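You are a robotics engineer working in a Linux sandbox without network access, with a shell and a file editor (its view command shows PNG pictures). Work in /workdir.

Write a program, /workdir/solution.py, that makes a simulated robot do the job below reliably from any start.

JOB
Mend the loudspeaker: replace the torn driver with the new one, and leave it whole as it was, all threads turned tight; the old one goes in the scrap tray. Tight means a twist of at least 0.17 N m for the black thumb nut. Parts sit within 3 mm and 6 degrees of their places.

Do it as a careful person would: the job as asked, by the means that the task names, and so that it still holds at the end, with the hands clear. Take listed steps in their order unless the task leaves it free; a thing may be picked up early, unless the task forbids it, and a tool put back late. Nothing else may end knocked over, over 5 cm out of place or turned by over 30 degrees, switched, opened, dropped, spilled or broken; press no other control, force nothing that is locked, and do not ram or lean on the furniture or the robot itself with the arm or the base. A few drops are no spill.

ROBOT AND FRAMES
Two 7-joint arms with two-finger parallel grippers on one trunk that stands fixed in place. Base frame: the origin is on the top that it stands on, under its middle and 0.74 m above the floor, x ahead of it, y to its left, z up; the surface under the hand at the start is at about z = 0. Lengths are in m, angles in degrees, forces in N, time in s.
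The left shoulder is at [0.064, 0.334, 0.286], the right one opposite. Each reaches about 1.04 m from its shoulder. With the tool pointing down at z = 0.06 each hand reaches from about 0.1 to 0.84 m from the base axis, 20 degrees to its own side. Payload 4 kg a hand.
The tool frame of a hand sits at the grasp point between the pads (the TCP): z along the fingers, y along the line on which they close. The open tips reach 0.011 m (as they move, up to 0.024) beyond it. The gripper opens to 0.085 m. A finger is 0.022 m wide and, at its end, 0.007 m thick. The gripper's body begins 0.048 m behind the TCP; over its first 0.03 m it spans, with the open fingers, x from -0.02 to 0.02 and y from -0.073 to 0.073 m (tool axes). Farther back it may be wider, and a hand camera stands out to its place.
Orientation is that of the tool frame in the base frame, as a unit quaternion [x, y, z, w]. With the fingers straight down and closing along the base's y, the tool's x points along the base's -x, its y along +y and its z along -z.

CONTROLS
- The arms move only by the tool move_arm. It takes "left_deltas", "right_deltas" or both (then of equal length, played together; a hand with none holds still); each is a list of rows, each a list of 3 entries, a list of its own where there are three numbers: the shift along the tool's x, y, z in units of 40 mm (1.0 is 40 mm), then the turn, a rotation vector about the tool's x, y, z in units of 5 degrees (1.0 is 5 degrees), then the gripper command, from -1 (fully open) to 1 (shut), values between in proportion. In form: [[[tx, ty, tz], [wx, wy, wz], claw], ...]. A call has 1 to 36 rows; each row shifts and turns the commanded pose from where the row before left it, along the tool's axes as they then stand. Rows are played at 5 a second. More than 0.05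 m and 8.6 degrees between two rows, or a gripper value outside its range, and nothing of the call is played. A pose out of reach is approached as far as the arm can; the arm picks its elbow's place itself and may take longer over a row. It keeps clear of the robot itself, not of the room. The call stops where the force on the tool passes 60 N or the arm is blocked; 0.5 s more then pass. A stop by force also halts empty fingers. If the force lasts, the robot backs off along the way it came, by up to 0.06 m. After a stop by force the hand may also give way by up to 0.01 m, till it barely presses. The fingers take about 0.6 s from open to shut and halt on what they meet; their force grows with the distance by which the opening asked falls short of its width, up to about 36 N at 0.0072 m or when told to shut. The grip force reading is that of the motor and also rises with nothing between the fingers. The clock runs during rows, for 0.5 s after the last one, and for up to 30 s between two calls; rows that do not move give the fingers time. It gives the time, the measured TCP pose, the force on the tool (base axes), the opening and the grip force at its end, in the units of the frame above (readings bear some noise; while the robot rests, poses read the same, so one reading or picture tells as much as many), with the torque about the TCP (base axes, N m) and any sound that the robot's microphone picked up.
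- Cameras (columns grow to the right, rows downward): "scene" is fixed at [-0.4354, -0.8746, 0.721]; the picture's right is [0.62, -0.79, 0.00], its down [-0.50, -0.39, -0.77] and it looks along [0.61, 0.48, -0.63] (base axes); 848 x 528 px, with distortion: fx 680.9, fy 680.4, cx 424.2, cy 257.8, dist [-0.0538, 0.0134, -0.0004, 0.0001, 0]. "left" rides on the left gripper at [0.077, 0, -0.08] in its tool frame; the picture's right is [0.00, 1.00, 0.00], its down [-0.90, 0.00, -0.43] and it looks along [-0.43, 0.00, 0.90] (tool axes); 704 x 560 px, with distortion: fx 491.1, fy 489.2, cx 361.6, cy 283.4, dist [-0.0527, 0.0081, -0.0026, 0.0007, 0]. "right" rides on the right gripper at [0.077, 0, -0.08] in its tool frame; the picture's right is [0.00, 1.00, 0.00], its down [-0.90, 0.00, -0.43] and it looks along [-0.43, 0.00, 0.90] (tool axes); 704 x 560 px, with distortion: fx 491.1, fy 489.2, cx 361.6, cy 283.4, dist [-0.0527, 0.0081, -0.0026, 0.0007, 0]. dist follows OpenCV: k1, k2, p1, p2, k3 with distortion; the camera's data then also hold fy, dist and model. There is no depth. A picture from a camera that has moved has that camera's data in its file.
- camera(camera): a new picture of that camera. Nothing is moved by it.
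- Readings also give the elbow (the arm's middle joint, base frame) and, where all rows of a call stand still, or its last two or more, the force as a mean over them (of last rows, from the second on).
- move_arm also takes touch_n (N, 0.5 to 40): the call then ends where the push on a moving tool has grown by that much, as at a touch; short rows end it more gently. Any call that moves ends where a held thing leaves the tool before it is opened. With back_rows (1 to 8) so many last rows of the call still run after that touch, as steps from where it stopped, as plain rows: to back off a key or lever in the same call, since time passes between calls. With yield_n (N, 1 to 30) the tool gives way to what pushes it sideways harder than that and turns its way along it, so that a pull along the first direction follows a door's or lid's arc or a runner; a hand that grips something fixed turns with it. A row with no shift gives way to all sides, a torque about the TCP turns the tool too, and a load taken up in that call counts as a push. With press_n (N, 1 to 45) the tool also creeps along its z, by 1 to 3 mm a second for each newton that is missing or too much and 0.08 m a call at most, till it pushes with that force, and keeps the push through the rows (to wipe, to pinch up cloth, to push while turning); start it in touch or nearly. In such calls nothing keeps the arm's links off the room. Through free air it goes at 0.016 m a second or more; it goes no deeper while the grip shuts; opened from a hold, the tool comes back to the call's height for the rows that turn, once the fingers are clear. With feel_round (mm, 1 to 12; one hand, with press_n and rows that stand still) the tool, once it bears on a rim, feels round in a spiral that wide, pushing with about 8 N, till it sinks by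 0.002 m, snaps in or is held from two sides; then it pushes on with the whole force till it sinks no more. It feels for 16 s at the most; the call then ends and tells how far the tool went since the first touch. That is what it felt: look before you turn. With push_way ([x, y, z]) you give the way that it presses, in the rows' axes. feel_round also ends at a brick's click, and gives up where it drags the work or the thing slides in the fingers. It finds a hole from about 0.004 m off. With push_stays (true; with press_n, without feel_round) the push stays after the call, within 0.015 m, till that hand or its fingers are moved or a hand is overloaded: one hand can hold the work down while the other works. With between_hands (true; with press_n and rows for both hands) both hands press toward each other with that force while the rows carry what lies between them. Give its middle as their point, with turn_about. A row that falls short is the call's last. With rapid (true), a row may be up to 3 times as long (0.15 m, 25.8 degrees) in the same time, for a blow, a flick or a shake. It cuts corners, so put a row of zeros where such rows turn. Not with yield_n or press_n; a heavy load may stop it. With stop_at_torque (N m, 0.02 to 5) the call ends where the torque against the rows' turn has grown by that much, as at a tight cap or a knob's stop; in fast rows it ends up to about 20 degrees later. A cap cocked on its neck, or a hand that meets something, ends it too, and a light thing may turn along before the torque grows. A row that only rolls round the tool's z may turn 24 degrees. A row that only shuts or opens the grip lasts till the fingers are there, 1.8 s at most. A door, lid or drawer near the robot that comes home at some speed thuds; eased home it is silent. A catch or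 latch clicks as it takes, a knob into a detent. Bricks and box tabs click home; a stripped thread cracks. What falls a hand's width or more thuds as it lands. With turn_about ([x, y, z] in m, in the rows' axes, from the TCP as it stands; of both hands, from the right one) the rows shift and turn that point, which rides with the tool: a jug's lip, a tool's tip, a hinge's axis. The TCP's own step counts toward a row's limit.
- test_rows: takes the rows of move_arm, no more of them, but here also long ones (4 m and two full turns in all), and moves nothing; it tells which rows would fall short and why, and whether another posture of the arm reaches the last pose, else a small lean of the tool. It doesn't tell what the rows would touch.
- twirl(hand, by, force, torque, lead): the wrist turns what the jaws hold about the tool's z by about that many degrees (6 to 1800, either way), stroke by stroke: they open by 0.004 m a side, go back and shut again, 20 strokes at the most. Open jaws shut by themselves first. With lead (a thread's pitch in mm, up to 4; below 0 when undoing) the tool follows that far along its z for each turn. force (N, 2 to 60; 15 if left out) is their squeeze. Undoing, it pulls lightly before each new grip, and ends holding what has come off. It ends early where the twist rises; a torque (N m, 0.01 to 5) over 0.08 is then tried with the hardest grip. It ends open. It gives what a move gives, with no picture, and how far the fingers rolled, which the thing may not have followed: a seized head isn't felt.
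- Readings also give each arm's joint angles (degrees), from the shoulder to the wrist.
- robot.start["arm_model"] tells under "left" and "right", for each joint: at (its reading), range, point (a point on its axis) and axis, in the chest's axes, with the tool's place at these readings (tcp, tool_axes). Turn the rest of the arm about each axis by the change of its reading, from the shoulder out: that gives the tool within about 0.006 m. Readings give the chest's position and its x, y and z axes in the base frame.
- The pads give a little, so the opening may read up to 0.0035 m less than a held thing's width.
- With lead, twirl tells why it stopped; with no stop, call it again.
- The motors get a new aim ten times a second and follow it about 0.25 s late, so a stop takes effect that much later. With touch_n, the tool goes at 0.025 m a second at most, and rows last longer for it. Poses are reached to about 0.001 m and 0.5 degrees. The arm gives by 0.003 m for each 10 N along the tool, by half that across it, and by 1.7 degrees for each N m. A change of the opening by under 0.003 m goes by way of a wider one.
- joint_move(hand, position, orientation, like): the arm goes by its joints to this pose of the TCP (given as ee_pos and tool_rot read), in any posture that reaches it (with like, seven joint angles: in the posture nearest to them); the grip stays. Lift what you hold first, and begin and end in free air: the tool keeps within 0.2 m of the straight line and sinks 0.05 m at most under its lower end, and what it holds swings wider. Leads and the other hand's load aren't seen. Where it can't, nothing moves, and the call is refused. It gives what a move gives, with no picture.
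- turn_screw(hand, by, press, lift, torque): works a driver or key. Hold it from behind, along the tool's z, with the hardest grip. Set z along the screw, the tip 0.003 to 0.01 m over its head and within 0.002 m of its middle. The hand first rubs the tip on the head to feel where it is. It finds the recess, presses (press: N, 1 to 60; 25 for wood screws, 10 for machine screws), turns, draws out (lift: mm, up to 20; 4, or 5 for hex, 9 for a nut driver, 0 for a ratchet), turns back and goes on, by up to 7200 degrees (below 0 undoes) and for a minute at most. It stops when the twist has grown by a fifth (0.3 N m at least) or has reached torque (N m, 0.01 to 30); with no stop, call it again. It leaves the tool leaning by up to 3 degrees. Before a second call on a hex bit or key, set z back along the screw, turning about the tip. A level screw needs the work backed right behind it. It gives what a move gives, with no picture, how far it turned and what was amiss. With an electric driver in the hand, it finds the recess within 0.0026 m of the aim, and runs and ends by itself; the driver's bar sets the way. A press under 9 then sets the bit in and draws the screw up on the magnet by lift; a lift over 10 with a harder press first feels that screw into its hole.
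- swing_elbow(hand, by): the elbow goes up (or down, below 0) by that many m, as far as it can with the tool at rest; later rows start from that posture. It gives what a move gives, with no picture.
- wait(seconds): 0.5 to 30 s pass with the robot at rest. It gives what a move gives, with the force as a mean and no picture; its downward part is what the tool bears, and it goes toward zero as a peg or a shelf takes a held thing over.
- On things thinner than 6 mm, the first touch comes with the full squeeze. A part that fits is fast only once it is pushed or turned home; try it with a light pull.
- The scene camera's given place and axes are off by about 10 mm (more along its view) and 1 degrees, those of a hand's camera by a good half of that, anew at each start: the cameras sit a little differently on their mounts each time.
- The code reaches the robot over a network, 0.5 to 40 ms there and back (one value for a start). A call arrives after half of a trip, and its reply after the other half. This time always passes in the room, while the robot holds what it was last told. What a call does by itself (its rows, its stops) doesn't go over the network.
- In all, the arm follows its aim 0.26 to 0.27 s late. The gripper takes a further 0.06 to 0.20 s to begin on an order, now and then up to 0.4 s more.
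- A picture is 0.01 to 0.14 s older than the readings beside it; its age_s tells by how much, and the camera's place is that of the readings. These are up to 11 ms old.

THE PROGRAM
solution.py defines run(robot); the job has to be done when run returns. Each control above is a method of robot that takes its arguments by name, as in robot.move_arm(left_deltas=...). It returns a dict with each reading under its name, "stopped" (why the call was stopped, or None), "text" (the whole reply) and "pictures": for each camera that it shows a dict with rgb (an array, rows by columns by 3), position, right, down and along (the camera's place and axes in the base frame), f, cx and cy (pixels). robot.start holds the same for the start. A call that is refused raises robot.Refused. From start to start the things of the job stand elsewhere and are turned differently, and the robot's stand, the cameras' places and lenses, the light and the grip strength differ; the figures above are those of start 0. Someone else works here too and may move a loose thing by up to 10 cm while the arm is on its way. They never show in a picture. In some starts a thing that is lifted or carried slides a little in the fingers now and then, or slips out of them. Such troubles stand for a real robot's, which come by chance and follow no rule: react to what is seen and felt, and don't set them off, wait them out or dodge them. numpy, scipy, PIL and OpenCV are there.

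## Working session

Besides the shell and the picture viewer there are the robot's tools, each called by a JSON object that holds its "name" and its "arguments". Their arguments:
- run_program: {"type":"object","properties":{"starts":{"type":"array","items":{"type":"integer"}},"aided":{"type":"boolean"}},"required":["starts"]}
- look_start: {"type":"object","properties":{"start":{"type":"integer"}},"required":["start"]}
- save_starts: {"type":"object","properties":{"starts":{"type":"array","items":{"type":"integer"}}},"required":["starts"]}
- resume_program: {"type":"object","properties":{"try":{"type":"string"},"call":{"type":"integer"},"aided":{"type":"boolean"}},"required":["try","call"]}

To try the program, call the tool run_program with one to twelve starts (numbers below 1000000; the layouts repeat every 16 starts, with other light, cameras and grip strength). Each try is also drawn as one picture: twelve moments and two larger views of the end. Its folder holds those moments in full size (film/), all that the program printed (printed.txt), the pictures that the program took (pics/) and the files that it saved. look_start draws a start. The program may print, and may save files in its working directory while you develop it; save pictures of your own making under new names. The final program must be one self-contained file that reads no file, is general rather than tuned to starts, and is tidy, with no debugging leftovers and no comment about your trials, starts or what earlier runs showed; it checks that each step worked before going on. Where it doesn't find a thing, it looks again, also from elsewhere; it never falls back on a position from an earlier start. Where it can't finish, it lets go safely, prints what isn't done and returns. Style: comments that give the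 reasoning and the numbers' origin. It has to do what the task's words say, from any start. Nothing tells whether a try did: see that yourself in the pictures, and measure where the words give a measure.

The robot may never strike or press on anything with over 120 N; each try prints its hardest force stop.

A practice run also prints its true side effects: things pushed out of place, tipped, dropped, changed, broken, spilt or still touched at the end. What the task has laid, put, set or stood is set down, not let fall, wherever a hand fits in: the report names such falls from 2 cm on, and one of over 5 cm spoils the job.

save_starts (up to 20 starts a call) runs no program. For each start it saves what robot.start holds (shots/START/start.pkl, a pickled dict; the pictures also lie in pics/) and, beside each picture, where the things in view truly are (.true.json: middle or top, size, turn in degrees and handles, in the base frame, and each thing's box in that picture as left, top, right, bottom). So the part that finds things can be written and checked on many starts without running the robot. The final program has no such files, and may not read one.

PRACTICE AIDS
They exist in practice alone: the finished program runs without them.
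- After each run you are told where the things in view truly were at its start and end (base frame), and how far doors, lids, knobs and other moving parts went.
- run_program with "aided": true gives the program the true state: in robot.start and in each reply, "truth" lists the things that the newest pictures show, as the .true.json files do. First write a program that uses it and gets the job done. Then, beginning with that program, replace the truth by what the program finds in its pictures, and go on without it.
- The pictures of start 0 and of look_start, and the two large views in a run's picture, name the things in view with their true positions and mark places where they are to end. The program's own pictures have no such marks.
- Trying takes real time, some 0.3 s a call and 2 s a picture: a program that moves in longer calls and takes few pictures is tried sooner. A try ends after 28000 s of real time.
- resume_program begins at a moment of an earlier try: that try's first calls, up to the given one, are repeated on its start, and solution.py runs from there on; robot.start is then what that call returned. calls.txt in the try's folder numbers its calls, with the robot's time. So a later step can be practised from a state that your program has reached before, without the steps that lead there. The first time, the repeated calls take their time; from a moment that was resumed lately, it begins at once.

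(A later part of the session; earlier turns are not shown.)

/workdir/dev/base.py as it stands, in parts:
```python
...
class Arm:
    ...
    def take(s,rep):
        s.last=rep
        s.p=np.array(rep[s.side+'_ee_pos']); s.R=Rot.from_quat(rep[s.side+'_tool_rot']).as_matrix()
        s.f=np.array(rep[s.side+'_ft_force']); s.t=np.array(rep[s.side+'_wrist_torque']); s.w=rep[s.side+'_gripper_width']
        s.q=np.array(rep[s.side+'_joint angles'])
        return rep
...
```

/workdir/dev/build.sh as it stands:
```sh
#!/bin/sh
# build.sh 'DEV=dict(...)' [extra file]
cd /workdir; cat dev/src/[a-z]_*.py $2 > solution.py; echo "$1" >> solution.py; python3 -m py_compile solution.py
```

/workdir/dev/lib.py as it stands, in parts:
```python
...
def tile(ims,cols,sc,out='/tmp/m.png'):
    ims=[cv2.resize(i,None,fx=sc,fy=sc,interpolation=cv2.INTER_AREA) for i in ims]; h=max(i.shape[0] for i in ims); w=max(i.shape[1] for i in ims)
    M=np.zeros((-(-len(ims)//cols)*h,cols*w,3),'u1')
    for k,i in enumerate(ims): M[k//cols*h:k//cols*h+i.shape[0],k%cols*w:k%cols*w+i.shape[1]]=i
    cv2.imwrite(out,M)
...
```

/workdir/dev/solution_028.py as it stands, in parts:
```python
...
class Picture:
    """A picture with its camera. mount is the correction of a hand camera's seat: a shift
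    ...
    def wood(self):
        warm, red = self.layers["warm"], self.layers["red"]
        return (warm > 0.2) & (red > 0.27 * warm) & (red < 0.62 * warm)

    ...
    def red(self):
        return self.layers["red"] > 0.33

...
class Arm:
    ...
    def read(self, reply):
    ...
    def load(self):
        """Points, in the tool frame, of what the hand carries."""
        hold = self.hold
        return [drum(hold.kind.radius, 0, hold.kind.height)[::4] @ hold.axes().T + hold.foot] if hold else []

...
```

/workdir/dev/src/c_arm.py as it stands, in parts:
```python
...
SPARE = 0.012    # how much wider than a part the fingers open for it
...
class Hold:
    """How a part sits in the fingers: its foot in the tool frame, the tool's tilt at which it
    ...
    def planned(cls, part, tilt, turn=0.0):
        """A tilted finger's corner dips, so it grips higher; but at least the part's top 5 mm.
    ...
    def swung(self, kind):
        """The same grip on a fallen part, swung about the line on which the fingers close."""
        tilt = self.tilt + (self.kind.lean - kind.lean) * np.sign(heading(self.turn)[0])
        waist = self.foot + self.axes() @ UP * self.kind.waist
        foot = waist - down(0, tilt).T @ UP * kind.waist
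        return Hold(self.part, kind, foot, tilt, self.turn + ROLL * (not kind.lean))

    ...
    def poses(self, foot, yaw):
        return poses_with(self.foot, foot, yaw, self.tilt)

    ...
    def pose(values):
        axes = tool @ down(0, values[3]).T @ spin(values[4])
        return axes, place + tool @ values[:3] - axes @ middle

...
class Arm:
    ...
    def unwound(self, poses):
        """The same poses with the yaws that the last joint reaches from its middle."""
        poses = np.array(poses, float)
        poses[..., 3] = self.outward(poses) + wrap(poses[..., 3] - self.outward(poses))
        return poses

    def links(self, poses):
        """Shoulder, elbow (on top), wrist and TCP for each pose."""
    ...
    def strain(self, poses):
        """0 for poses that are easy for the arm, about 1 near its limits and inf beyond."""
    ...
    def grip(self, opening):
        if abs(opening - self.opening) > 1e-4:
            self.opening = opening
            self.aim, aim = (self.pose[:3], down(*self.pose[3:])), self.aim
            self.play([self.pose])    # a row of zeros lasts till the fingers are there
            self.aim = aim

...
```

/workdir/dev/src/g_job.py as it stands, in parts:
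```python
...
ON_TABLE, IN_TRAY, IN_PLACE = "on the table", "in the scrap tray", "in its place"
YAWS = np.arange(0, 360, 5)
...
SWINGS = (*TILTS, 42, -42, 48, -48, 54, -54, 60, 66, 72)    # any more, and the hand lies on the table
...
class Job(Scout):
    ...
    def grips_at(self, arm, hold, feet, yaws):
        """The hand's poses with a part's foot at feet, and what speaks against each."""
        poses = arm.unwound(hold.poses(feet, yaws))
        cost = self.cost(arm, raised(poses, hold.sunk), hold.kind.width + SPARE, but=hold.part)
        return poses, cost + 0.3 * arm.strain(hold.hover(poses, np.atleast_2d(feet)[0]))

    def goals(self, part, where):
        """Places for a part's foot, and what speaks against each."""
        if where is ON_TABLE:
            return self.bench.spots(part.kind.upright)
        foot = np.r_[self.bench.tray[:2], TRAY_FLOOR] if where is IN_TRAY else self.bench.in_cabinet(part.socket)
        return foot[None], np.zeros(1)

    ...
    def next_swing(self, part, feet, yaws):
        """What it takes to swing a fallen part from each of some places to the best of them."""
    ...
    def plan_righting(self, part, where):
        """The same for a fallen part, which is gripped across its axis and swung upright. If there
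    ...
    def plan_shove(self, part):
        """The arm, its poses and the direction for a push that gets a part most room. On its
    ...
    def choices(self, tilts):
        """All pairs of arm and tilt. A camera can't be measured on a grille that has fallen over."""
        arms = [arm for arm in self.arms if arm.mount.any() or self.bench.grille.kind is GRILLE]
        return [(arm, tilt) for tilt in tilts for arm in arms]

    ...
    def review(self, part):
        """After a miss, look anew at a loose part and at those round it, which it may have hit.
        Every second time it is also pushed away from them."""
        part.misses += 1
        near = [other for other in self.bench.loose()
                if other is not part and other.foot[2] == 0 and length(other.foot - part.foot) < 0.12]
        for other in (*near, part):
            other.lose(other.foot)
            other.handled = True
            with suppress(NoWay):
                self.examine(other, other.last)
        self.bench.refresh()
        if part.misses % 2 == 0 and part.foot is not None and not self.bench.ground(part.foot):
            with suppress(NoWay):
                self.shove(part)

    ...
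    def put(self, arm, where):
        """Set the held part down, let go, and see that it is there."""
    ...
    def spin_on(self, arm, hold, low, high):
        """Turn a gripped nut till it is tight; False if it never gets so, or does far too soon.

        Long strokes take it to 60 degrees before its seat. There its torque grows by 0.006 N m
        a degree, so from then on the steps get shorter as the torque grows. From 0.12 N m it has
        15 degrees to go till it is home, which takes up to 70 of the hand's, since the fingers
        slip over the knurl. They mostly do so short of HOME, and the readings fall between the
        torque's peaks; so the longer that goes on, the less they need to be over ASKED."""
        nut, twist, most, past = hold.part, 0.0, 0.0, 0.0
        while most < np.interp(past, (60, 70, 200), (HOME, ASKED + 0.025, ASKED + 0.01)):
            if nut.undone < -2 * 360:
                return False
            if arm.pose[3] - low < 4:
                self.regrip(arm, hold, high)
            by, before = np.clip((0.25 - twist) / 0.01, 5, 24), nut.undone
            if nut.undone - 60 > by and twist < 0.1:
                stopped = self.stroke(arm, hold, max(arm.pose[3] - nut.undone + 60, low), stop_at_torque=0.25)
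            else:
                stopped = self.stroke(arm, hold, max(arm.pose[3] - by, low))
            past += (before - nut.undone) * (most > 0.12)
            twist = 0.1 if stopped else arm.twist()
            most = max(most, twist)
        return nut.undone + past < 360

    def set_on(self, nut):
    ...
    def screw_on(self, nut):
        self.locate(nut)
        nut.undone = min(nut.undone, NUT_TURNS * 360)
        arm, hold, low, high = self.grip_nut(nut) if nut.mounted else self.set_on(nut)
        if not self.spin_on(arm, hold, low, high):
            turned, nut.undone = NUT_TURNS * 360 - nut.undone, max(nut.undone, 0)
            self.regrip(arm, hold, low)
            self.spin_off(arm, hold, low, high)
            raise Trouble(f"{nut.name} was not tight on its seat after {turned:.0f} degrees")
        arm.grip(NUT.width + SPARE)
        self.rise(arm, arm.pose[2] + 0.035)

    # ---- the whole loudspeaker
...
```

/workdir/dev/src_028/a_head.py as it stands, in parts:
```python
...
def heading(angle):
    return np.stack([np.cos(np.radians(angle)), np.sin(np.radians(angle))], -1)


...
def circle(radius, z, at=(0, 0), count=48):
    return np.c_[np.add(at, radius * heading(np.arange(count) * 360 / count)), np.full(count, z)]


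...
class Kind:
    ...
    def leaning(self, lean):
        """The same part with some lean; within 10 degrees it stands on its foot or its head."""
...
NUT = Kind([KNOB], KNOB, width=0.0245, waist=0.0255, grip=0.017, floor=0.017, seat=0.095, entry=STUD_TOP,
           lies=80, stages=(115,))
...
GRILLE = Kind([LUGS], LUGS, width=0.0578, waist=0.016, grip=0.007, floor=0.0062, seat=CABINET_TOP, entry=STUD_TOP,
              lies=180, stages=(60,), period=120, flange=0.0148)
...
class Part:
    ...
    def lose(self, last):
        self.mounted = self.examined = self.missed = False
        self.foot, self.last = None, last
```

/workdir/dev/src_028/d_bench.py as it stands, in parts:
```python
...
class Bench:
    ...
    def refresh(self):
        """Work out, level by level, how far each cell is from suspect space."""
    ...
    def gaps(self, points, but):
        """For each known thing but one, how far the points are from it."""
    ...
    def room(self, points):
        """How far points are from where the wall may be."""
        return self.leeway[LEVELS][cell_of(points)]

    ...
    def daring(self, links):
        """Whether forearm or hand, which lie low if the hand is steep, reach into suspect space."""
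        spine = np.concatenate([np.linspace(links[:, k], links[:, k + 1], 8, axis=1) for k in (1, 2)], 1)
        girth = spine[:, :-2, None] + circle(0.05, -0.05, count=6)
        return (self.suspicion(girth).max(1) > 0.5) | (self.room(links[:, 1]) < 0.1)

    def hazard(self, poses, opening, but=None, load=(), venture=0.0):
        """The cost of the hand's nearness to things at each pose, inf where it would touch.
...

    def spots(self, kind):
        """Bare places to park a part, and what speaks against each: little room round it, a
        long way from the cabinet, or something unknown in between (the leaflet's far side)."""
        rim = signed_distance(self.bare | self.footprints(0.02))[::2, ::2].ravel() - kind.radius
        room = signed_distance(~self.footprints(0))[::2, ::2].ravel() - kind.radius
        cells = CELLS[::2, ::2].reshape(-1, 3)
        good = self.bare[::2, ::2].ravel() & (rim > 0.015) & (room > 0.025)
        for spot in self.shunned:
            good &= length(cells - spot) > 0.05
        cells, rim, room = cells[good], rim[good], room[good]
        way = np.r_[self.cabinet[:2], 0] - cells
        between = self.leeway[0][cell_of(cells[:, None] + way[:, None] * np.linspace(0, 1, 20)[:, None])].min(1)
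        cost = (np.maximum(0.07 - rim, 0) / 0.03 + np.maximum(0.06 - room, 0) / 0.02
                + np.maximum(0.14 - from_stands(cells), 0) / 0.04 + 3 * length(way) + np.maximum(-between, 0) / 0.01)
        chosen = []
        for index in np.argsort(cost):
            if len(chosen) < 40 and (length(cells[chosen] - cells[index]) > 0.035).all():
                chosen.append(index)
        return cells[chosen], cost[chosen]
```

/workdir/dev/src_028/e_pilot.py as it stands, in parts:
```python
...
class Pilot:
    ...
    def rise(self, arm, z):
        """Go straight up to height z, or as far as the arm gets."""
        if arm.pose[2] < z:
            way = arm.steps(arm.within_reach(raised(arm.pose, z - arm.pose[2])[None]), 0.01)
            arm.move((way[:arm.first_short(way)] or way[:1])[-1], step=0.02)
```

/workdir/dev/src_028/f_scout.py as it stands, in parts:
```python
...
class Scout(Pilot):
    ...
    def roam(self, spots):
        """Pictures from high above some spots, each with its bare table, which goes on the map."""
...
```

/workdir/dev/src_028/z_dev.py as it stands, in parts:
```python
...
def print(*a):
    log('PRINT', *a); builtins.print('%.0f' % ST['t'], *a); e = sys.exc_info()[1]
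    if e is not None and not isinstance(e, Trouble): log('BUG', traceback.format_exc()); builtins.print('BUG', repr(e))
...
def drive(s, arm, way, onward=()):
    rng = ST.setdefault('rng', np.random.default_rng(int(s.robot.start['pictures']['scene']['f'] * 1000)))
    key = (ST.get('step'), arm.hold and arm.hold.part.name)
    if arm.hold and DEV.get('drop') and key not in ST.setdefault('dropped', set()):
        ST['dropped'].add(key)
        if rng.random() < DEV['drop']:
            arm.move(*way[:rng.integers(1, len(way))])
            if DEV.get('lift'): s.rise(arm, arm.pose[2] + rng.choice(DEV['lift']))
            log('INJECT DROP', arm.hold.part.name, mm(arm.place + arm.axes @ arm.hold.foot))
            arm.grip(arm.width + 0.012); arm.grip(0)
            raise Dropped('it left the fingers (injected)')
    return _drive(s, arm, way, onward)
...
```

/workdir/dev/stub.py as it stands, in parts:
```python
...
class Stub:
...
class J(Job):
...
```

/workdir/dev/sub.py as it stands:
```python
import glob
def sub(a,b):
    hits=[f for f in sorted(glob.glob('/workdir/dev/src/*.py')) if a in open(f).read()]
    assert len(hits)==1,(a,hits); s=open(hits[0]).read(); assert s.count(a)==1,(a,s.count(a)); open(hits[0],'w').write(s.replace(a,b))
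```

View /workdir/runs/028_start289/film.png

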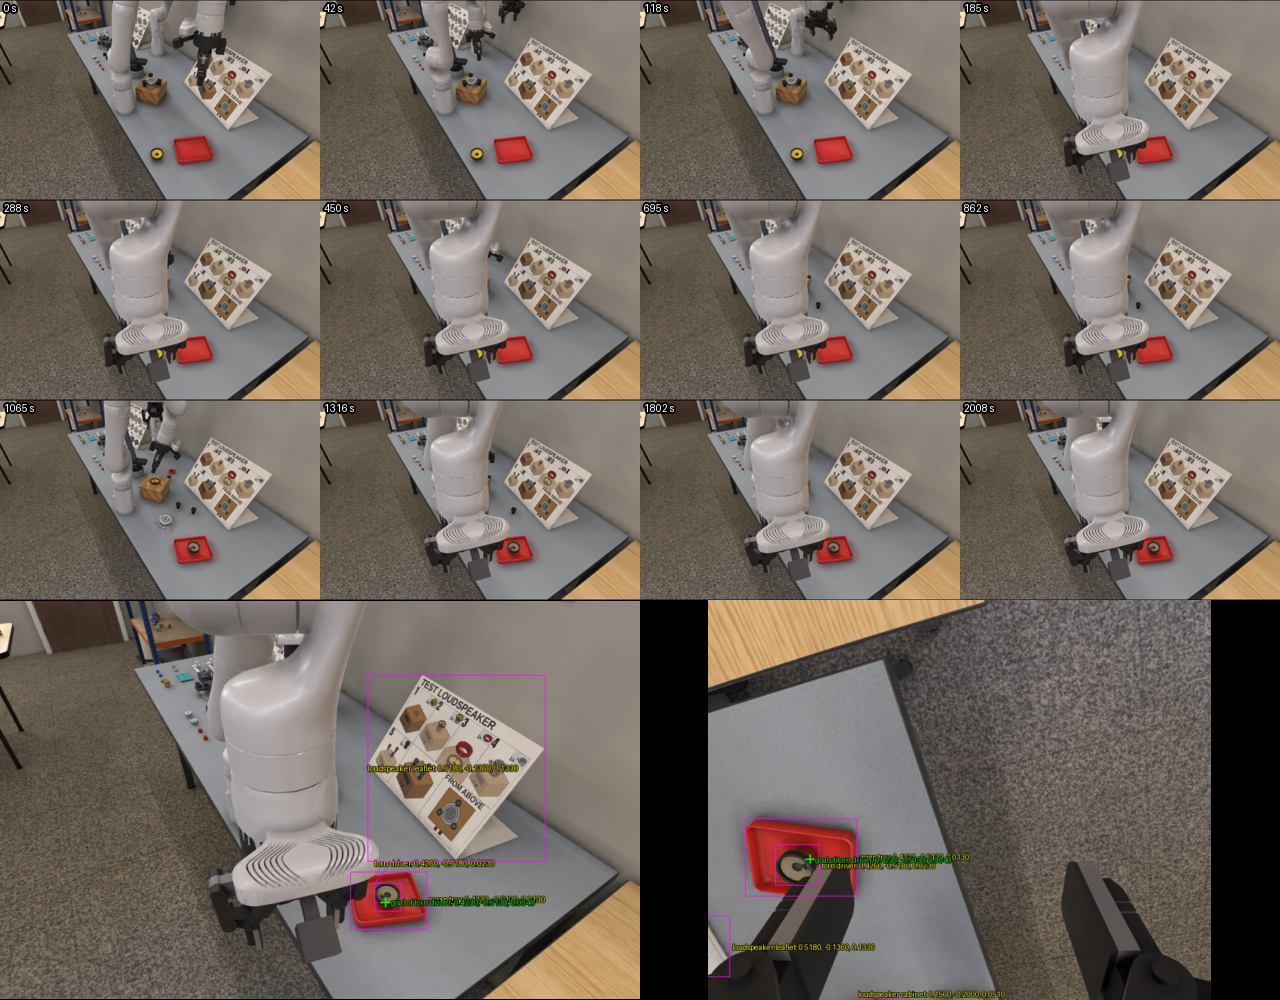

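```bash
cd /workdir; cat > dev/chk.py <<'E'
import sys,glob,json,os,cv2,numpy as np
exec(open('/workdir/dev/solution_028.py').read())
rows=[]
for d in sorted(glob.glob('/workdir/runs/%s_start*'%sys.argv[1])):
    fs=sorted([f for f in glob.glob(d+'/pics/*.png') if 'scene' not in f],key=lambda f:int(os.path.basename(f).split('_')[0]))
    # pictures with yellow inside wood: driver in place, then ring
    def crop(im,c,h):
        im=cv2.copyMakeBorder(im,h,h,h,h,0); return cv2.resize(im[int(c[1]):int(c[1])+2*h,int(c[0]):int(c[0])+2*h],(200,200))
    best=None
    for f in fs[len(fs)//2:]:
        im=cv2.imread(f); j=json.load(open(f[:-4]+'.json')); j['rgb']=im[...,::-1]; p=Picture(j)
        y=ndimage.binary_opening(p.yellow,iterations=3)
        if y.sum()>2500:
            c=np.argwhere(y).mean(0)[::-1]; x0,y0=np.maximum(c-110,0).astype(int)
            if p.red[y0:y0+220,x0:x0+220].sum()>3000 and p.wood.sum()>25000:
                s=y.sum()
                if best is None or s>best[0]*0.9: best=(s,crop(im,c,150))
    im=cv2.imread(fs[-1]); j=json.load(open(fs[-1][:-4]+'.json')); j['rgb']=im[...,::-1]; p=Picture(j)
    n,l,st,cen=cv2.connectedComponentsWithStats(p.wood.astype(np.uint8)); k=1+st[1:,4].argmax(); c=st[k,:2]+st[k,2:4]/2
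    t=np.vstack([best[1] if best else np.zeros((200,200,3),np.uint8),crop(im,c,int(st[k,2:4].max()*.55))]); cv2.putText(t,d[-3:],(3,18),0,0.6,(0,255,0),2); rows.append(t)
while len(rows)%6: rows.append(rows[0]*0)
cv2.imwrite('/tmp/chk.png',np.vstack([np.hstack(rows[i:i+6]) for i in range(0,len(rows),6)]))
E
python3 dev/chk.py 028
```

```text
(no output)
```

View /tmp/chk.png

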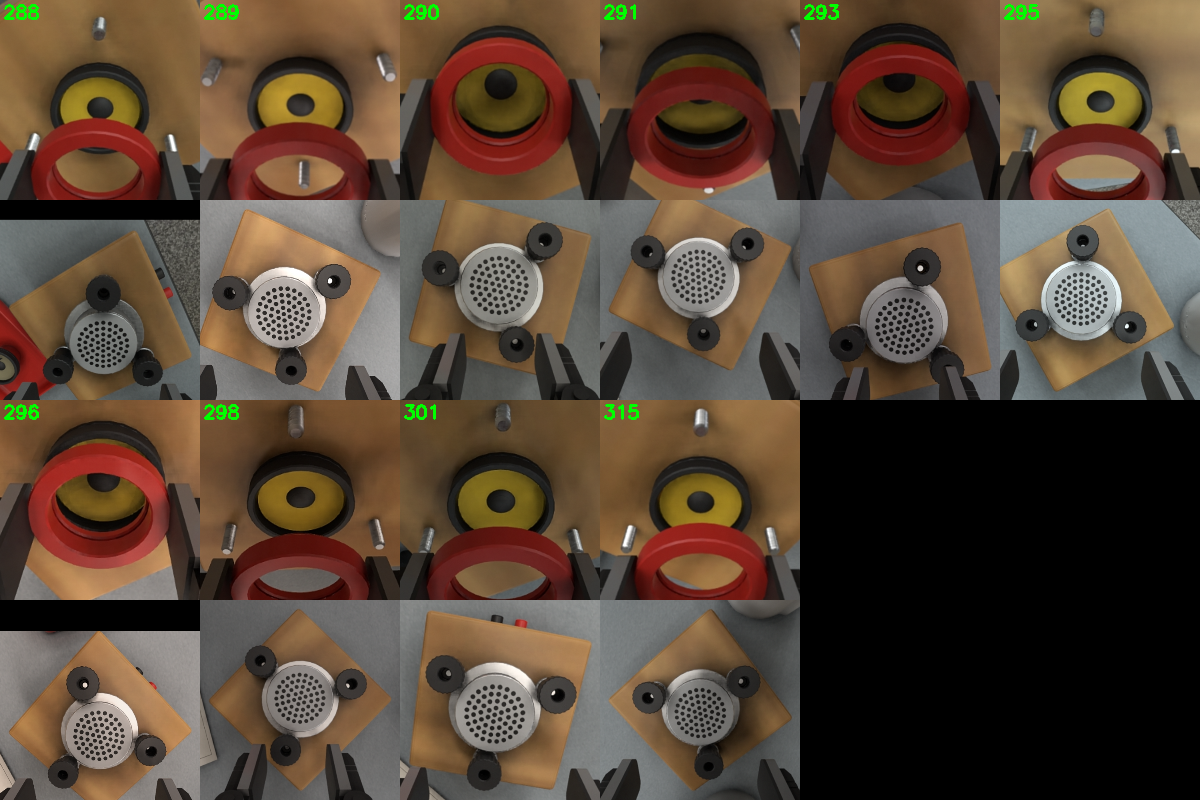

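```bash
cd /workdir; cat /tmp/drg.py | cut -c1-240; sed -n 60,90p dev/stub.py | cut -c1-240
```

```text
import sys; sys.argv=['x','0']
exec(open('/workdir/dev/stub.py').read())
for st in (259,265,283,258):
    l=[x for x in open(f'/workdir/runs/026_start{st}/log.txt') if 'find_part' in x][-1]
    name,lean=re.search(r'find_part (.*) lean ([\d.]+)',l).groups()
    r=Stub(st%16); j=J(r); r.job=j
    d=load(f'/workdir/runs/026_start{st}/state_99.pkl'); b=j.bench; b.__dict__.update(d['bench']); b.empty=np.unpackbits(d['empty'])[:b.empty.size].reshape(b.empty.shape)>0
    for p,v in zip(b.parts,d['parts']): p.mounted,p.foot,p.yaw,p.undone=v
    for a,v in zip(j.arms,d['arms']): a.mount=v[0]
    part=b.grille; part.kind=kind=GRILLE.leaning(180); b.refresh(); r.part=part; j.busy=j.arms[d['busy']=='right']
    goals=j.goals(part,ON_TABLE)
    print(st,part.foot,part.yaw,len(goals[0]),'spots',goals[1].min(),[k.lean for k in kind.nearer_upright()])
    for tilt,arm,turn in product(SWINGS,j.arms,(0,180)):
        hold=Hold.planned(part,tilt,turn); after=hold.swung(kind.nearer_upright()[0])
        if not min(SWINGS)<=after.tilt<=max(SWINGS): continue
        takes,cost=j.grips_at(arm,hold,part.foot,part.yaw-turn+np.arange(0,360,120))
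        more,put,foot=j.best_placing(arm,after,goals,YAWS[::4])
        fe=np.repeat(goals[0],18,0); ya=np.tile(YAWS[::4],len(goals[0]))
        print('  ',arm.side,tilt,turn,'->',after.tilt,'take',cost,'strain',arm.strain(takes),'put %.1f'%more,foot,'takes anywhere',np.isfinite(j.grips_at(arm,hold,fe,ya)[1]).sum(),'puts strain ok',np.isfinite(arm.strain(arm.unwound(after.po
        l=T.get('loudspeaker leaflet',dict(centre=[-0.2,-0.15],yaw=90)); lp=np.r_[l['centre'][:2],l['yaw']]
        n=heading(s.normal); d=CELLS[...,:2]@n; back=lp[:2]@n+0.12
        ok=(d<back)&(d>back-0.6)&(length(CELLS[...,:2]-b.cabinet[:2])<0.45)&(from_edges(CELLS,lp,np.array([0.21,0.1]))>0)&~b.footprints(0.01)
        b.empty[:]=ok
        fs=[f for f in sorted(glob.glob('/workdir/runs/*/state_01.pkl')) if int(f.split('_start')[1].split('/')[0])%16==s.layout%16]
        if fs:
            d=pickle.load(open(fs[-1],'rb')); b.empty=np.unpackbits(d['empty'])[:b.empty.size].reshape(b.empty.shape)>0; b.tray=d['bench']['tray']
        b.covered=~b.empty[0]; b.steepest[:]=0.5
        if fs and 'covered' in d['bench']: b.covered=d['bench']['covered']; b.steepest=d['bench']['steepest']
        b.refresh()
        s.busy=min(s.arms,key=lambda a:length(a.column-b.cabinet[:2])); s.busy.mount+=1e-6
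V=int(sys.argv[1])
_r=Arm.refuse
def refuse(s,p,why):
    print("      refuse",s.side,why,f(p[0])); _r(s,p,why)
Arm.refuse=refuse
for i in map(int,sys.argv[2:]):
    r=Stub(i); j=J(r); r.job=j; j.T=truths(i); j.layout=i; j.normal={0:0,5:180,11:180}.get(i,45); print('layout',i); t=time.time(); j.mend(); print('  sim %.0f cpu %.0f'%(r.t,time.time()-t))
```

```bash
cd /workdir; cat > dev/drh.py <<'E'
# sequence of righting plans for fallen parts at random places, in saved benches
import sys; args=sys.argv[1:]; sys.argv=['x','0']
exec(open('/workdir/dev/stub.py').read())
rng=np.random.default_rng(int(args[0]))
which=args[1].split(',')
fs={}
for fn in sorted(glob.glob('/workdir/runs/02[67]_*/state_0[56].pkl')):
    if fn.endswith('05.pkl')==('026_' in fn): fs[int(fn.split('_start')[1].split('/')[0])%16]=fn
for lay,fn in sorted(fs.items()):
  if args[2:] and str(lay) not in args[2:]: continue
  for w in which:
    r=Stub(lay); j=J(r); r.job=j
    d=load(fn); b=j.bench; b.__dict__.update(d['bench']); b.empty=np.unpackbits(d['empty'])[:b.empty.size].reshape(b.empty.shape)>0
    for p,v in zip(b.parts,d['parts']): p.mounted,p.foot,p.yaw,p.undone=v
    for a,v in zip(j.arms,d['arms']): a.mount=v[0]
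    part={'g':b.grille,'n':b.nuts[0],'r':b.ring,'d':b.new}[w[0]]; part.lose(None); b.refresh(); r.part=part; j.busy=j.arms[d['busy']=='right']
    sp=b.spots(part.kind)[0]; part.foot=sp[rng.integers(min(len(sp),15))]+np.r_[rng.normal(0,0.01,2),0]; part.yaw=rng.uniform(0,360); part.kind=part.kind.leaning(int(w[1:])); b.refresh()
    out=[]; t=time.time()
    for k in range(6):
        try: arm,hold,take,put,foot,end=j.plan_righting(part,ON_TABLE)
        except NoWay as e: out.append('NOWAY'); break
        out.append('%s%d>%d:%d'%(arm.side[0],take[4],put[4],end.lean))
        part.shifts = part.shifts + 1 if end.lean and end is part.kind else 0
        h=hold.swung(end); part.foot=foot; part.yaw=put[3]+h.turn; j.busy=arm
        if end.lean==0 or end.lean in (60,35): out.append('OK'); break
        part.kind=end if end.lean in (180,end.lies) else end.leaning(end.lies); b.refresh()
    print(lay,w,[a.side[0] for a in j.arms if a.mount.any()],' '.join(out),'%.0fs'%(time.time()-t),flush=True)
E
(timeout 500 python3 dev/drh.py 1 g180,g180 > /tmp/a.txt 2>&1 &  timeout 500 python3 dev/drh.py 2 n80,d73,r180 > /tmp/b.txt 2>&1; wait); cat /tmp/a.txt /tmp/b.txt
```

```text
0 g180 ['r'] r-24>-24:180 r-48>72:60 OK 2s
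0 g180 ['r'] r-24>-24:180 r-48>72:60 OK 2s
1 g180 ['l', 'r'] NOWAY 3s
1 g180 ['l', 'r'] r24>24:180 l-48>72:60 OK 6s
2 g180 ['l', 'r'] l-24>-24:180 l-48>72:60 OK 7s
2 g180 ['l', 'r'] r24>24:180 l-48>72:60 OK 5s
3 g180 ['l', 'r'] NOWAY 1s
3 g180 ['l', 'r'] NOWAY 2s
4 g180 ['l', 'r'] l-48>72:60 OK 4s
4 g180 ['l', 'r'] r-24>-24:180 r-48>72:60 OK 6s
5 g180 ['l', 'r'] NOWAY 0s
5 g180 ['l', 'r'] NOWAY 0s
6 g180 ['l', 'r'] r-24>-24:180 r-48>72:60 OK 3s
6 g180 ['l', 'r'] r-24>-24:180 r-48>72:60 OK 2s
7 g180 ['l', 'r'] r36>36:180 r66>-54:60 OK 1s
7 g180 ['l', 'r'] r36>36:180 r66>-54:60 OK 2s
8 g180 ['r'] r-48>72:60 OK 1s
8 g180 ['r'] r-48>72:60 OK 1s
9 g180 ['l', 'r'] NOWAY 1s
9 g180 ['l', 'r'] r24>24:180 l-48>72:60 OK 4s
11 g180 ['l', 'r'] l66>-54:60 OK 2s
11 g180 ['l', 'r'] r24>24:180 l-48>72:60 OK 3s
0 n80 ['r'] r-24>56:0 OK 4s
0 d73 ['r'] r30>-43:0 OK 4s
0 r180 ['r'] r54>-48:78 l-24>31:35 OK 21s
1 n80 ['l', 'r'] l-18>62:0 OK 6s
1 d73 ['l', 'r'] l-12>61:0 OK 2s
1 r180 ['l', 'r'] l-48>54:78 r-30>25:35 OK 34s
2 n80 ['l', 'r'] r-18>62:0 OK 7s
2 d73 ['l', 'r'] l-42>31:0 OK 4s
2 r180 ['l', 'r'] r54>-48:78 l12>-43:35 OK 38s
3 n80 ['l', 'r'] l12>12:80 r36>-44:0 OK 7s
3 d73 ['l', 'r'] l-6>67:0 OK 2s
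3 r180 ['l', 'r'] r-48>54:78 r12>12:90 r-30>25:35 OK 22s
4 n80 ['l', 'r'] l36>-44:0 OK 2s
4 d73 ['l', 'r'] r0>0:73 r-30>43:0 OK 6s
4 r180 ['l', 'r'] r-36>66:78 r-6>49:35 OK 15s
5 n80 ['l', 'r'] r-6>-6:80 l-24>56:0 OK 12s
5 d73 ['l', 'r'] l24>-49:0 OK 5s
5 r180 ['l', 'r'] r12>12:180 r-42>60:78 l6>-49:35 OK 36s
6 n80 ['l', 'r'] NOWAY 0s
6 d73 ['l', 'r'] r0>0:73 r36>-37:0 OK 13s
6 r180 ['l', 'r'] r42>-48:90 r30>-25:35 OK 17s
7 n80 ['l', 'r'] r0>0:80 r36>-44:0 OK 6s
7 d73 ['l', 'r'] r-30>43:0 OK 4s
7 r180 ['l', 'r'] r-36>66:78 r18>18:90 r-30>25:35 OK 18s
8 n80 ['r'] r-18>62:0 OK 1s
8 d73 ['r'] r-12>-12:73 r36>-37:0 OK 5s
8 r180 ['r'] r-42>60:78 r6>61:35 OK 18s
9 n80 ['l', 'r'] l-18>62:0 OK 6s
9 d73 ['l', 'r'] r30>30:73 r30>-43:0 OK 4s
9 r180 ['l', 'r'] l60>-42:78 r6>-49:35 OK 18s
11 n80 ['l', 'r'] r-18>-18:80 r36>-44:0 OK 9s
11 d73 ['l', 'r'] r30>-43:0 OK 0s
11 r180 ['l', 'r'] l42>-48:90 r36>-19:35 OK 16s
```

```bash
cd /workdir; python3 - <<'E'
s=open('dev/drh.py').read()
s=s.replace("except NoWay as e: out.append('NOWAY'); break","""except NoWay as e:
            out.append('NOWAY')
            tk=[]
            for (arm,tilt),turn in product(j.choices(SWINGS),(0,180)):
                if part.kind.period == 120 and tilt * heading(turn)[0] > -20: continue
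                h=Hold.planned(part,tilt,turn); ps,c=j.grips_at(arm,h,part.foot,part.yaw-turn+np.arange(0,360,part.kind.period))
                tk.append((round(c.min(),1),arm.side[0],tilt,turn,round(arm.strain(ps).min(),1)))
            g=j.goals(part,ON_TABLE); fe=np.repeat(g[0],18,0); ya=np.tile(YAWS[::4],len(g[0]))
            out.append(str((part.foot,b.cabinet,[round(float(x),3) for x in b.gaps(part.foot,part)],'takes',[tuple(map(str,x)) for x in sorted(tk)[:2]],'next',round(j.next_swing(part,fe,ya).min(),1))))
            try: out.append('shove '+f(j.plan_shove(part)[1][-1]))
            except NoWay: out.append('noshove')
            break""")
open('dev/drh.py','w').write(s)
E
timeout 500 python3 dev/drh.py 1 g180,g180 | grep NOWAY
```

```text
1 g180 ['l', 'r'] NOWAY (array([ 0.4 , -0.36,  0.  ]), array([  0.18,  -0.18, 261.78]), [0.0, 0.183, 0.313, 0.244, 0.32, 0.285, 0.093, 0.133, 0.371, 0.097, 0.226], 'takes', [('1.0', 'l', '24', '180', '0.6'), ('1.0', 'r', '-24', '0', '0.6')], 'next', np.float64(inf)) shove (0.374 -0.375 0.030 y-75 t24) 6s
3 g180 ['l', 'r'] NOWAY (array([ 0.05, -0.15,  0.  ]), array([  0.22,  -0.26, 258.83]), [0.0, 0.114, 0.113, 0.23, 0.156, 0.187, 0.323, 0.145, 0.333, 0.198, 0.368], 'takes', [('2.1', 'l', '24', '180', '0.7'), ('2.3', 'l', '30', '180', '1.1')], 'next', np.float64(inf)) shove (0.069 -0.146 0.027 y-45 t0) 4s
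3 g180 ['l', 'r'] NOWAY (array([ 0.34, -0.58,  0.  ]), array([  0.22,  -0.26, 258.83]), [0.0, 0.229, 0.357, 0.322, 0.387, 0.325, 0.105, 0.489, 0.312, 0.586, 0.102], 'takes', [('1.6', 'r', '24', '180', '0.7'), ('2.1', 'r', '30', '180', '1.0')], 'next', np.float64(inf)) shove (0.309 -0.575 0.030 y45 t-24) 4s
5 g180 ['l', 'r'] NOWAY (array([0.05, 0.46, 0.  ]), array([ 0.15,  0.16, 76.56]), [0.0, 0.209, 0.329, 0.296, 0.36, 0.297, 0.06, 0.5, 0.571, 0.448, 0.33], 'takes', [('9.6', 'l', '-36', '0', '1.6'), ('9.7', 'l', '36', '180', '2.3')], 'next', np.float64(inf)) shove (0.100 0.478 0.030 y30 t-24) 1s
5 g180 ['l', 'r'] NOWAY (array([0.06, 0.51, 0.  ]), array([ 0.15,  0.16, 76.56]), [0.0, 0.254, 0.367, 0.339, 0.401, 0.336, 0.089, 0.54, 0.612, 0.489, 0.375], 'takes', [('inf', 'l', '-54', '0', '3.2'), ('inf', 'l', '-48', '0', '2.6')], 'next', np.float64(inf)) shove (0.103 0.489 0.030 y120 t24) 1s
9 g180 ['l', 'r'] NOWAY (array([ 0.44, -0.64,  0.  ]), array([  0.24,  -0.28, 305.78]), [0.0, 0.349, 0.388, 0.42, 0.449, 0.373, 0.13, 0.644, 0.565, 0.706, 0.198], 'takes', [('1.7', 'r', '24', '180', '0.7'), ('1.8', 'r', '30', '180', '1.1')], 'next', np.float64(inf)) shove (0.452 -0.672 0.030 y90 t-24) 4s
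```

```bash
cd /workdir; python3 - <<'E'
s=open('dev/drh.py').read()
s=s.replace("            try: out.append('shove '","""            for arm,tilt in j.choices((-48,-54,66,72)):
                h=Hold.planned(part,tilt,180*(tilt>0))
                for hh in (h,h.swung(GRILLE.leaning(60))):
                    ps=arm.unwound(hh.poses(fe,ya)); a=np.isfinite(arm.strain(ps)); hz=np.isfinite(b.hazard(ps,hh.kind.width+SPARE,but=part)); dr=~b.daring(arm.links(ps)); rm=b.room(arm.links(ps)[:,1])>=0.1
                    print('     ',arm.side,tilt,hh.tilt,'strain',a.sum(),'hazard',hz.sum(),'both',(a&hz).sum(),'+room',(a&hz&rm).sum(),'+dare',(a&hz&dr).sum())
            try: out.append('shove '""")
open('/tmp/drh2.py','w').write(s)
E
timeout 500 python3 /tmp/drh2.py 1 g180 3 5 | cut -c1-120
```

```text
      left -48 -48 strain 96 hazard 151 both 34 +room 30 +dare 5
      left -48 72.0 strain 8 hazard 108 both 3 +room 3 +dare 0
      right -48 -48 strain 220 hazard 151 both 67 +room 64 +dare 15
      right -48 72.0 strain 1 hazard 108 both 0 +room 0 +dare 0
      left -54 -54 strain 70 hazard 0 both 0 +room 0 +dare 0
      left -54 66.0 strain 10 hazard 132 both 5 +room 5 +dare 2
      right -54 -54 strain 196 hazard 0 both 0 +room 0 +dare 0
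      right -54 66.0 strain 0 hazard 132 both 0 +room 0 +dare 0
      left 66 66 strain 12 hazard 112 both 2 +room 2 +dare 0
      left 66 -54.0 strain 67 hazard 124 both 21 +room 18 +dare 1
      right 66 66 strain 1 hazard 112 both 1 +room 1 +dare 1
      right 66 -54.0 strain 199 hazard 124 both 55 +room 49 +dare 10
      left 72 72 strain 10 hazard 0 both 0 +room 0 +dare 0
      left 72 -48.0 strain 92 hazard 153 both 31 +room 26 +dare 5
      right 72 72 strain 0 hazard 0 both 0 +room 0 +dare 0
      right 72 -48.0 strain 219 hazard 153 both 70 +room 66 +dare 18
3 g180 ['l', 'r'] NOWAY (array([0.17, 0.12, 0.  ]), array([  0.22,  -0.26, 258.83]), [0.0, 0.295, 0.339, 0.392, 0.333, 0
      left -48 -48 strain 36 hazard 17 both 4 +room 2 +dare 0
      left -48 72.0 strain 1 hazard 11 both 0 +room 0 +dare 0
      right -48 -48 strain 13 hazard 17 both 10 +room 9 +dare 2
      right -48 72.0 strain 1 hazard 11 both 0 +room 0 +dare 0
      left -54 -54 strain 32 hazard 0 both 0 +room 0 +dare 0
      left -54 66.0 strain 0 hazard 13 both 0 +room 0 +dare 0
      right -54 -54 strain 12 hazard 0 both 0 +room 0 +dare 0
      right -54 66.0 strain 1 hazard 13 both 0 +room 0 +dare 0
      left 66 66 strain 0 hazard 11 both 0 +room 0 +dare 0
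      left 66 -54.0 strain 37 hazard 14 both 3 +room 1 +dare 0
      right 66 66 strain 1 hazard 11 both 0 +room 0 +dare 0
      right 66 -54.0 strain 12 hazard 14 both 10 +room 9 +dare 2
      left 72 72 strain 0 hazard 0 both 0 +room 0 +dare 0
      left 72 -48.0 strain 35 hazard 18 both 3 +room 1 +dare 0
      right 72 72 strain 1 hazard 0 both 0 +room 0 +dare 0
      right 72 -48.0 strain 14 hazard 18 both 11 +room 10 +dare 3
5 g180 ['l', 'r'] NOWAY (array([ 0.11, -0.1 ,  0.  ]), array([ 0.15,  0.16, 76.56]), [0.0, 0.188, 0.231, 0.256, 0.211, 0
```

```bash
cd /workdir; python3 - <<'E'
exec(open('/workdir/dev/sub.py').read())
sub('''    def spots(self, kind):
        """Bare places to park a part, and what speaks against each: little room round it, a
        long way from the cabinet, or something unknown in between (the leaflet's far side)."""''','''    def spots(self, kind, count):
        """Bare places to park a part, and what speaks against each: little room round it, a
        long way from the cabinet, or something unknown in between (the leaflet's far side)."""''')
sub("if len(chosen) < 40 and","if len(chosen) < count and")
sub('''        if where is ON_TABLE:
            return self.bench.spots(part.kind.upright)
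''','''        if where is ON_TABLE:    # few places leave room to turn a grille over
            return self.bench.spots(part.kind.upright, 150 if part.kind.flange and part.kind.lean else 40)
''')
E
grep -n "spots(" dev/src/*.py | cut -c1-140; sed -i 's/b.spots(part.kind)\[0\]/b.spots(part.kind,40)[0]/' dev/drh.py;  (timeout 500 python3 dev/drh.py 1 g180,g180 0 1 2 3 4 > /tmp/a.txt 2>&1 &  timeout 500 python3 dev/drh.py 1 g180,g180 5 6 7 8 9 11 > /tmp/b.txt 2>&1; wait); cat /tmp/a.txt /tmp/b.txt | sed 's/(array.*takes/takes/' | cut -c1-200
```

```text
dev/src/d_bench.py:198:    def spots(self, kind, count):
dev/src/f_scout.py:94:        def spots():
dev/src/f_scout.py:107:        return self.roam(spots())
dev/src/g_job.py:28:            return self.bench.spots(part.kind.upright, 150 if part.kind.flange and part.kind.lean else 40)
0 g180 ['r'] r-24>-24:180 r-48>72:60 OK 2s
0 g180 ['r'] r-24>-24:180 r-48>72:60 OK 2s
1 g180 ['l', 'r'] NOWAY takes', [('1.0', 'l', '24', '180', '0.6'), ('1.0', 'r', '-24', '0', '0.6')], 'next', np.float64(inf)) shove (0.374 -0.375 0.030 y-75 t24) 5s
1 g180 ['l', 'r'] r24>24:180 l-48>72:60 OK 5s
2 g180 ['l', 'r'] l-24>-24:180 l-48>72:60 OK 6s
2 g180 ['l', 'r'] r24>24:180 l-48>72:60 OK 4s
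3 g180 ['l', 'r'] NOWAY takes', [('2.1', 'l', '24', '180', '0.7'), ('2.3', 'l', '30', '180', '1.1')], 'next', np.float64(inf)) shove (0.069 -0.146 0.027 y-45 t0) 4s
3 g180 ['l', 'r'] NOWAY takes', [('1.6', 'r', '24', '180', '0.7'), ('2.1', 'r', '30', '180', '1.0')], 'next', np.float64(inf)) shove (0.309 -0.575 0.030 y45 t-24) 3s
4 g180 ['l', 'r'] l-48>72:60 OK 3s
4 g180 ['l', 'r'] r-24>-24:180 r-48>72:60 OK 6s
5 g180 ['l', 'r'] NOWAY takes', [('14.0', 'r', '30', '180', '1.5'), ('inf', 'l', '-54', '0', '3.2')], 'next', np.float64(inf)) shove (0.111 0.475 0.030 y120 t24) 1s
5 g180 ['l', 'r'] NOWAY takes', [('7.9', 'l', '-24', '0', '0.6'), ('13.7', 'l', '-30', '0', '1.0')], 'next', np.float64(inf)) shove (0.128 -0.086 0.029 y15 t-12) 3s
6 g180 ['l', 'r'] r-48>72:60 OK 1s
6 g180 ['l', 'r'] NOWAY takes', [('2.1', 'r', '36', '180', '1.4'), ('2.7', 'r', '42', '180', '2.0')], 'next', np.float64(inf)) shove (0.581 -0.374 0.030 y120 t-24) 3s
7 g180 ['l', 'r'] r36>36:180 r66>-54:60 OK 1s
7 g180 ['l', 'r'] r36>36:180 r66>-54:60 OK 2s
8 g180 ['r'] r-24>-24:180 r-48>72:60 OK 2s
8 g180 ['r'] r-30>-30:180 r-48>72:60 OK 2s
9 g180 ['l', 'r'] NOWAY takes', [('1.6', 'r', '24', '180', '0.7'), ('1.7', 'r', '-24', '0', '0.6')], 'next', np.float64(14.1)) shove (0.390 -0.545 0.029 y-30 t-12) 4s
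9 g180 ['l', 'r'] l-24>-24:180 l-48>72:60 OK 4s
11 g180 ['l', 'r'] r-24>-24:180 l-48>72:60 OK 3s
11 g180 ['l', 'r'] l66>-54:60 OK 2s
```

```bash
cd /workdir; python3 - <<'E'
exec(open('/workdir/dev/sub.py').read())
sub('''        part.misses += 1
''','''        part.misses += 1
        if part.kind.lean and part.misses == 2 - bool(part.kind.flange):    # a swing takes much known room
            for _ in self.roam(circle(0.38, 0, self.bench.cabinet[:2], 10)):
                self.bench.refresh()
''')
sub('''        """Turn a gripped nut till it is tight; False if it never gets so, or does far too soon.
''','''        """Turn a gripped nut tight; returns the twist, or 0 if it never comes or far too soon.
''')
sub('''            if nut.undone < -2 * 360:
                return False
''','''            if nut.undone < -2 * 360:
                return 0.0
''')
sub("        return nut.undone + past < 360\n","        return most if nut.undone + past < 360 else 0.0\n")
sub('''        if not self.spin_on(arm, hold, low, high):
''','''        twist = self.spin_on(arm, hold, low, high)
        if not twist:
''')
sub('''        arm.grip(NUT.width + SPARE)
        self.rise(arm, arm.pose[2] + 0.035)
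''','''        print(f"Tightened {nut.name} to {twist:.2f} N m.")
        arm.grip(NUT.width + SPARE)
        self.rise(arm, arm.pose[2] + 0.035)
''')
sub("np.random.default_rng(int(s.robot.start['pictures']['scene']['f'] * 1000))","np.random.default_rng(list(os.urandom(8)))")
E
grep -n "part.misses\|\.missed" dev/src/*.py | cut -c1-150; python3 dev/stub.py 0 4 2>&1 | grep -e layout -e sim -e Trying -e Error -e Tight; sh dev/build.sh 'DEV=dict(limit=2700, drop=0.16, steps=range(11))'
```

```text
dev/src/a_head.py:214:        self.mounted = self.examined = self.missed = False
dev/src/g_job.py:216:        above, part.misses = hold.hover(pose, part.foot), 0
dev/src/g_job.py:242:        part.misses += 1
dev/src/g_job.py:243:        if part.kind.lean and part.misses == 2 - bool(part.kind.flange):    # a swing takes much known room
dev/src/g_job.py:254:        if part.misses % 2 == 0 and part.foot is not None and not self.bench.ground(part.foot):
dev/src/g_job.py:260:        if part.missed and part in self.bench.loose():
dev/src/g_job.py:280:        part.missed = True
dev/src/g_job.py:504:            nut.missed = True
dev/src/z_dev.py:98:spy(Job, 'review', lambda s, r, part: f"{part.name} misses {part.misses} {mm(part.foot)} lean {part.kind.lean}" + err(part.name, p
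layout 4
Tightened nut 1 to 0.33 N m.
Tightened nut 2 to 0.33 N m.
Tightened nut 3 to 0.33 N m.
  sim 1401 cpu 11
```

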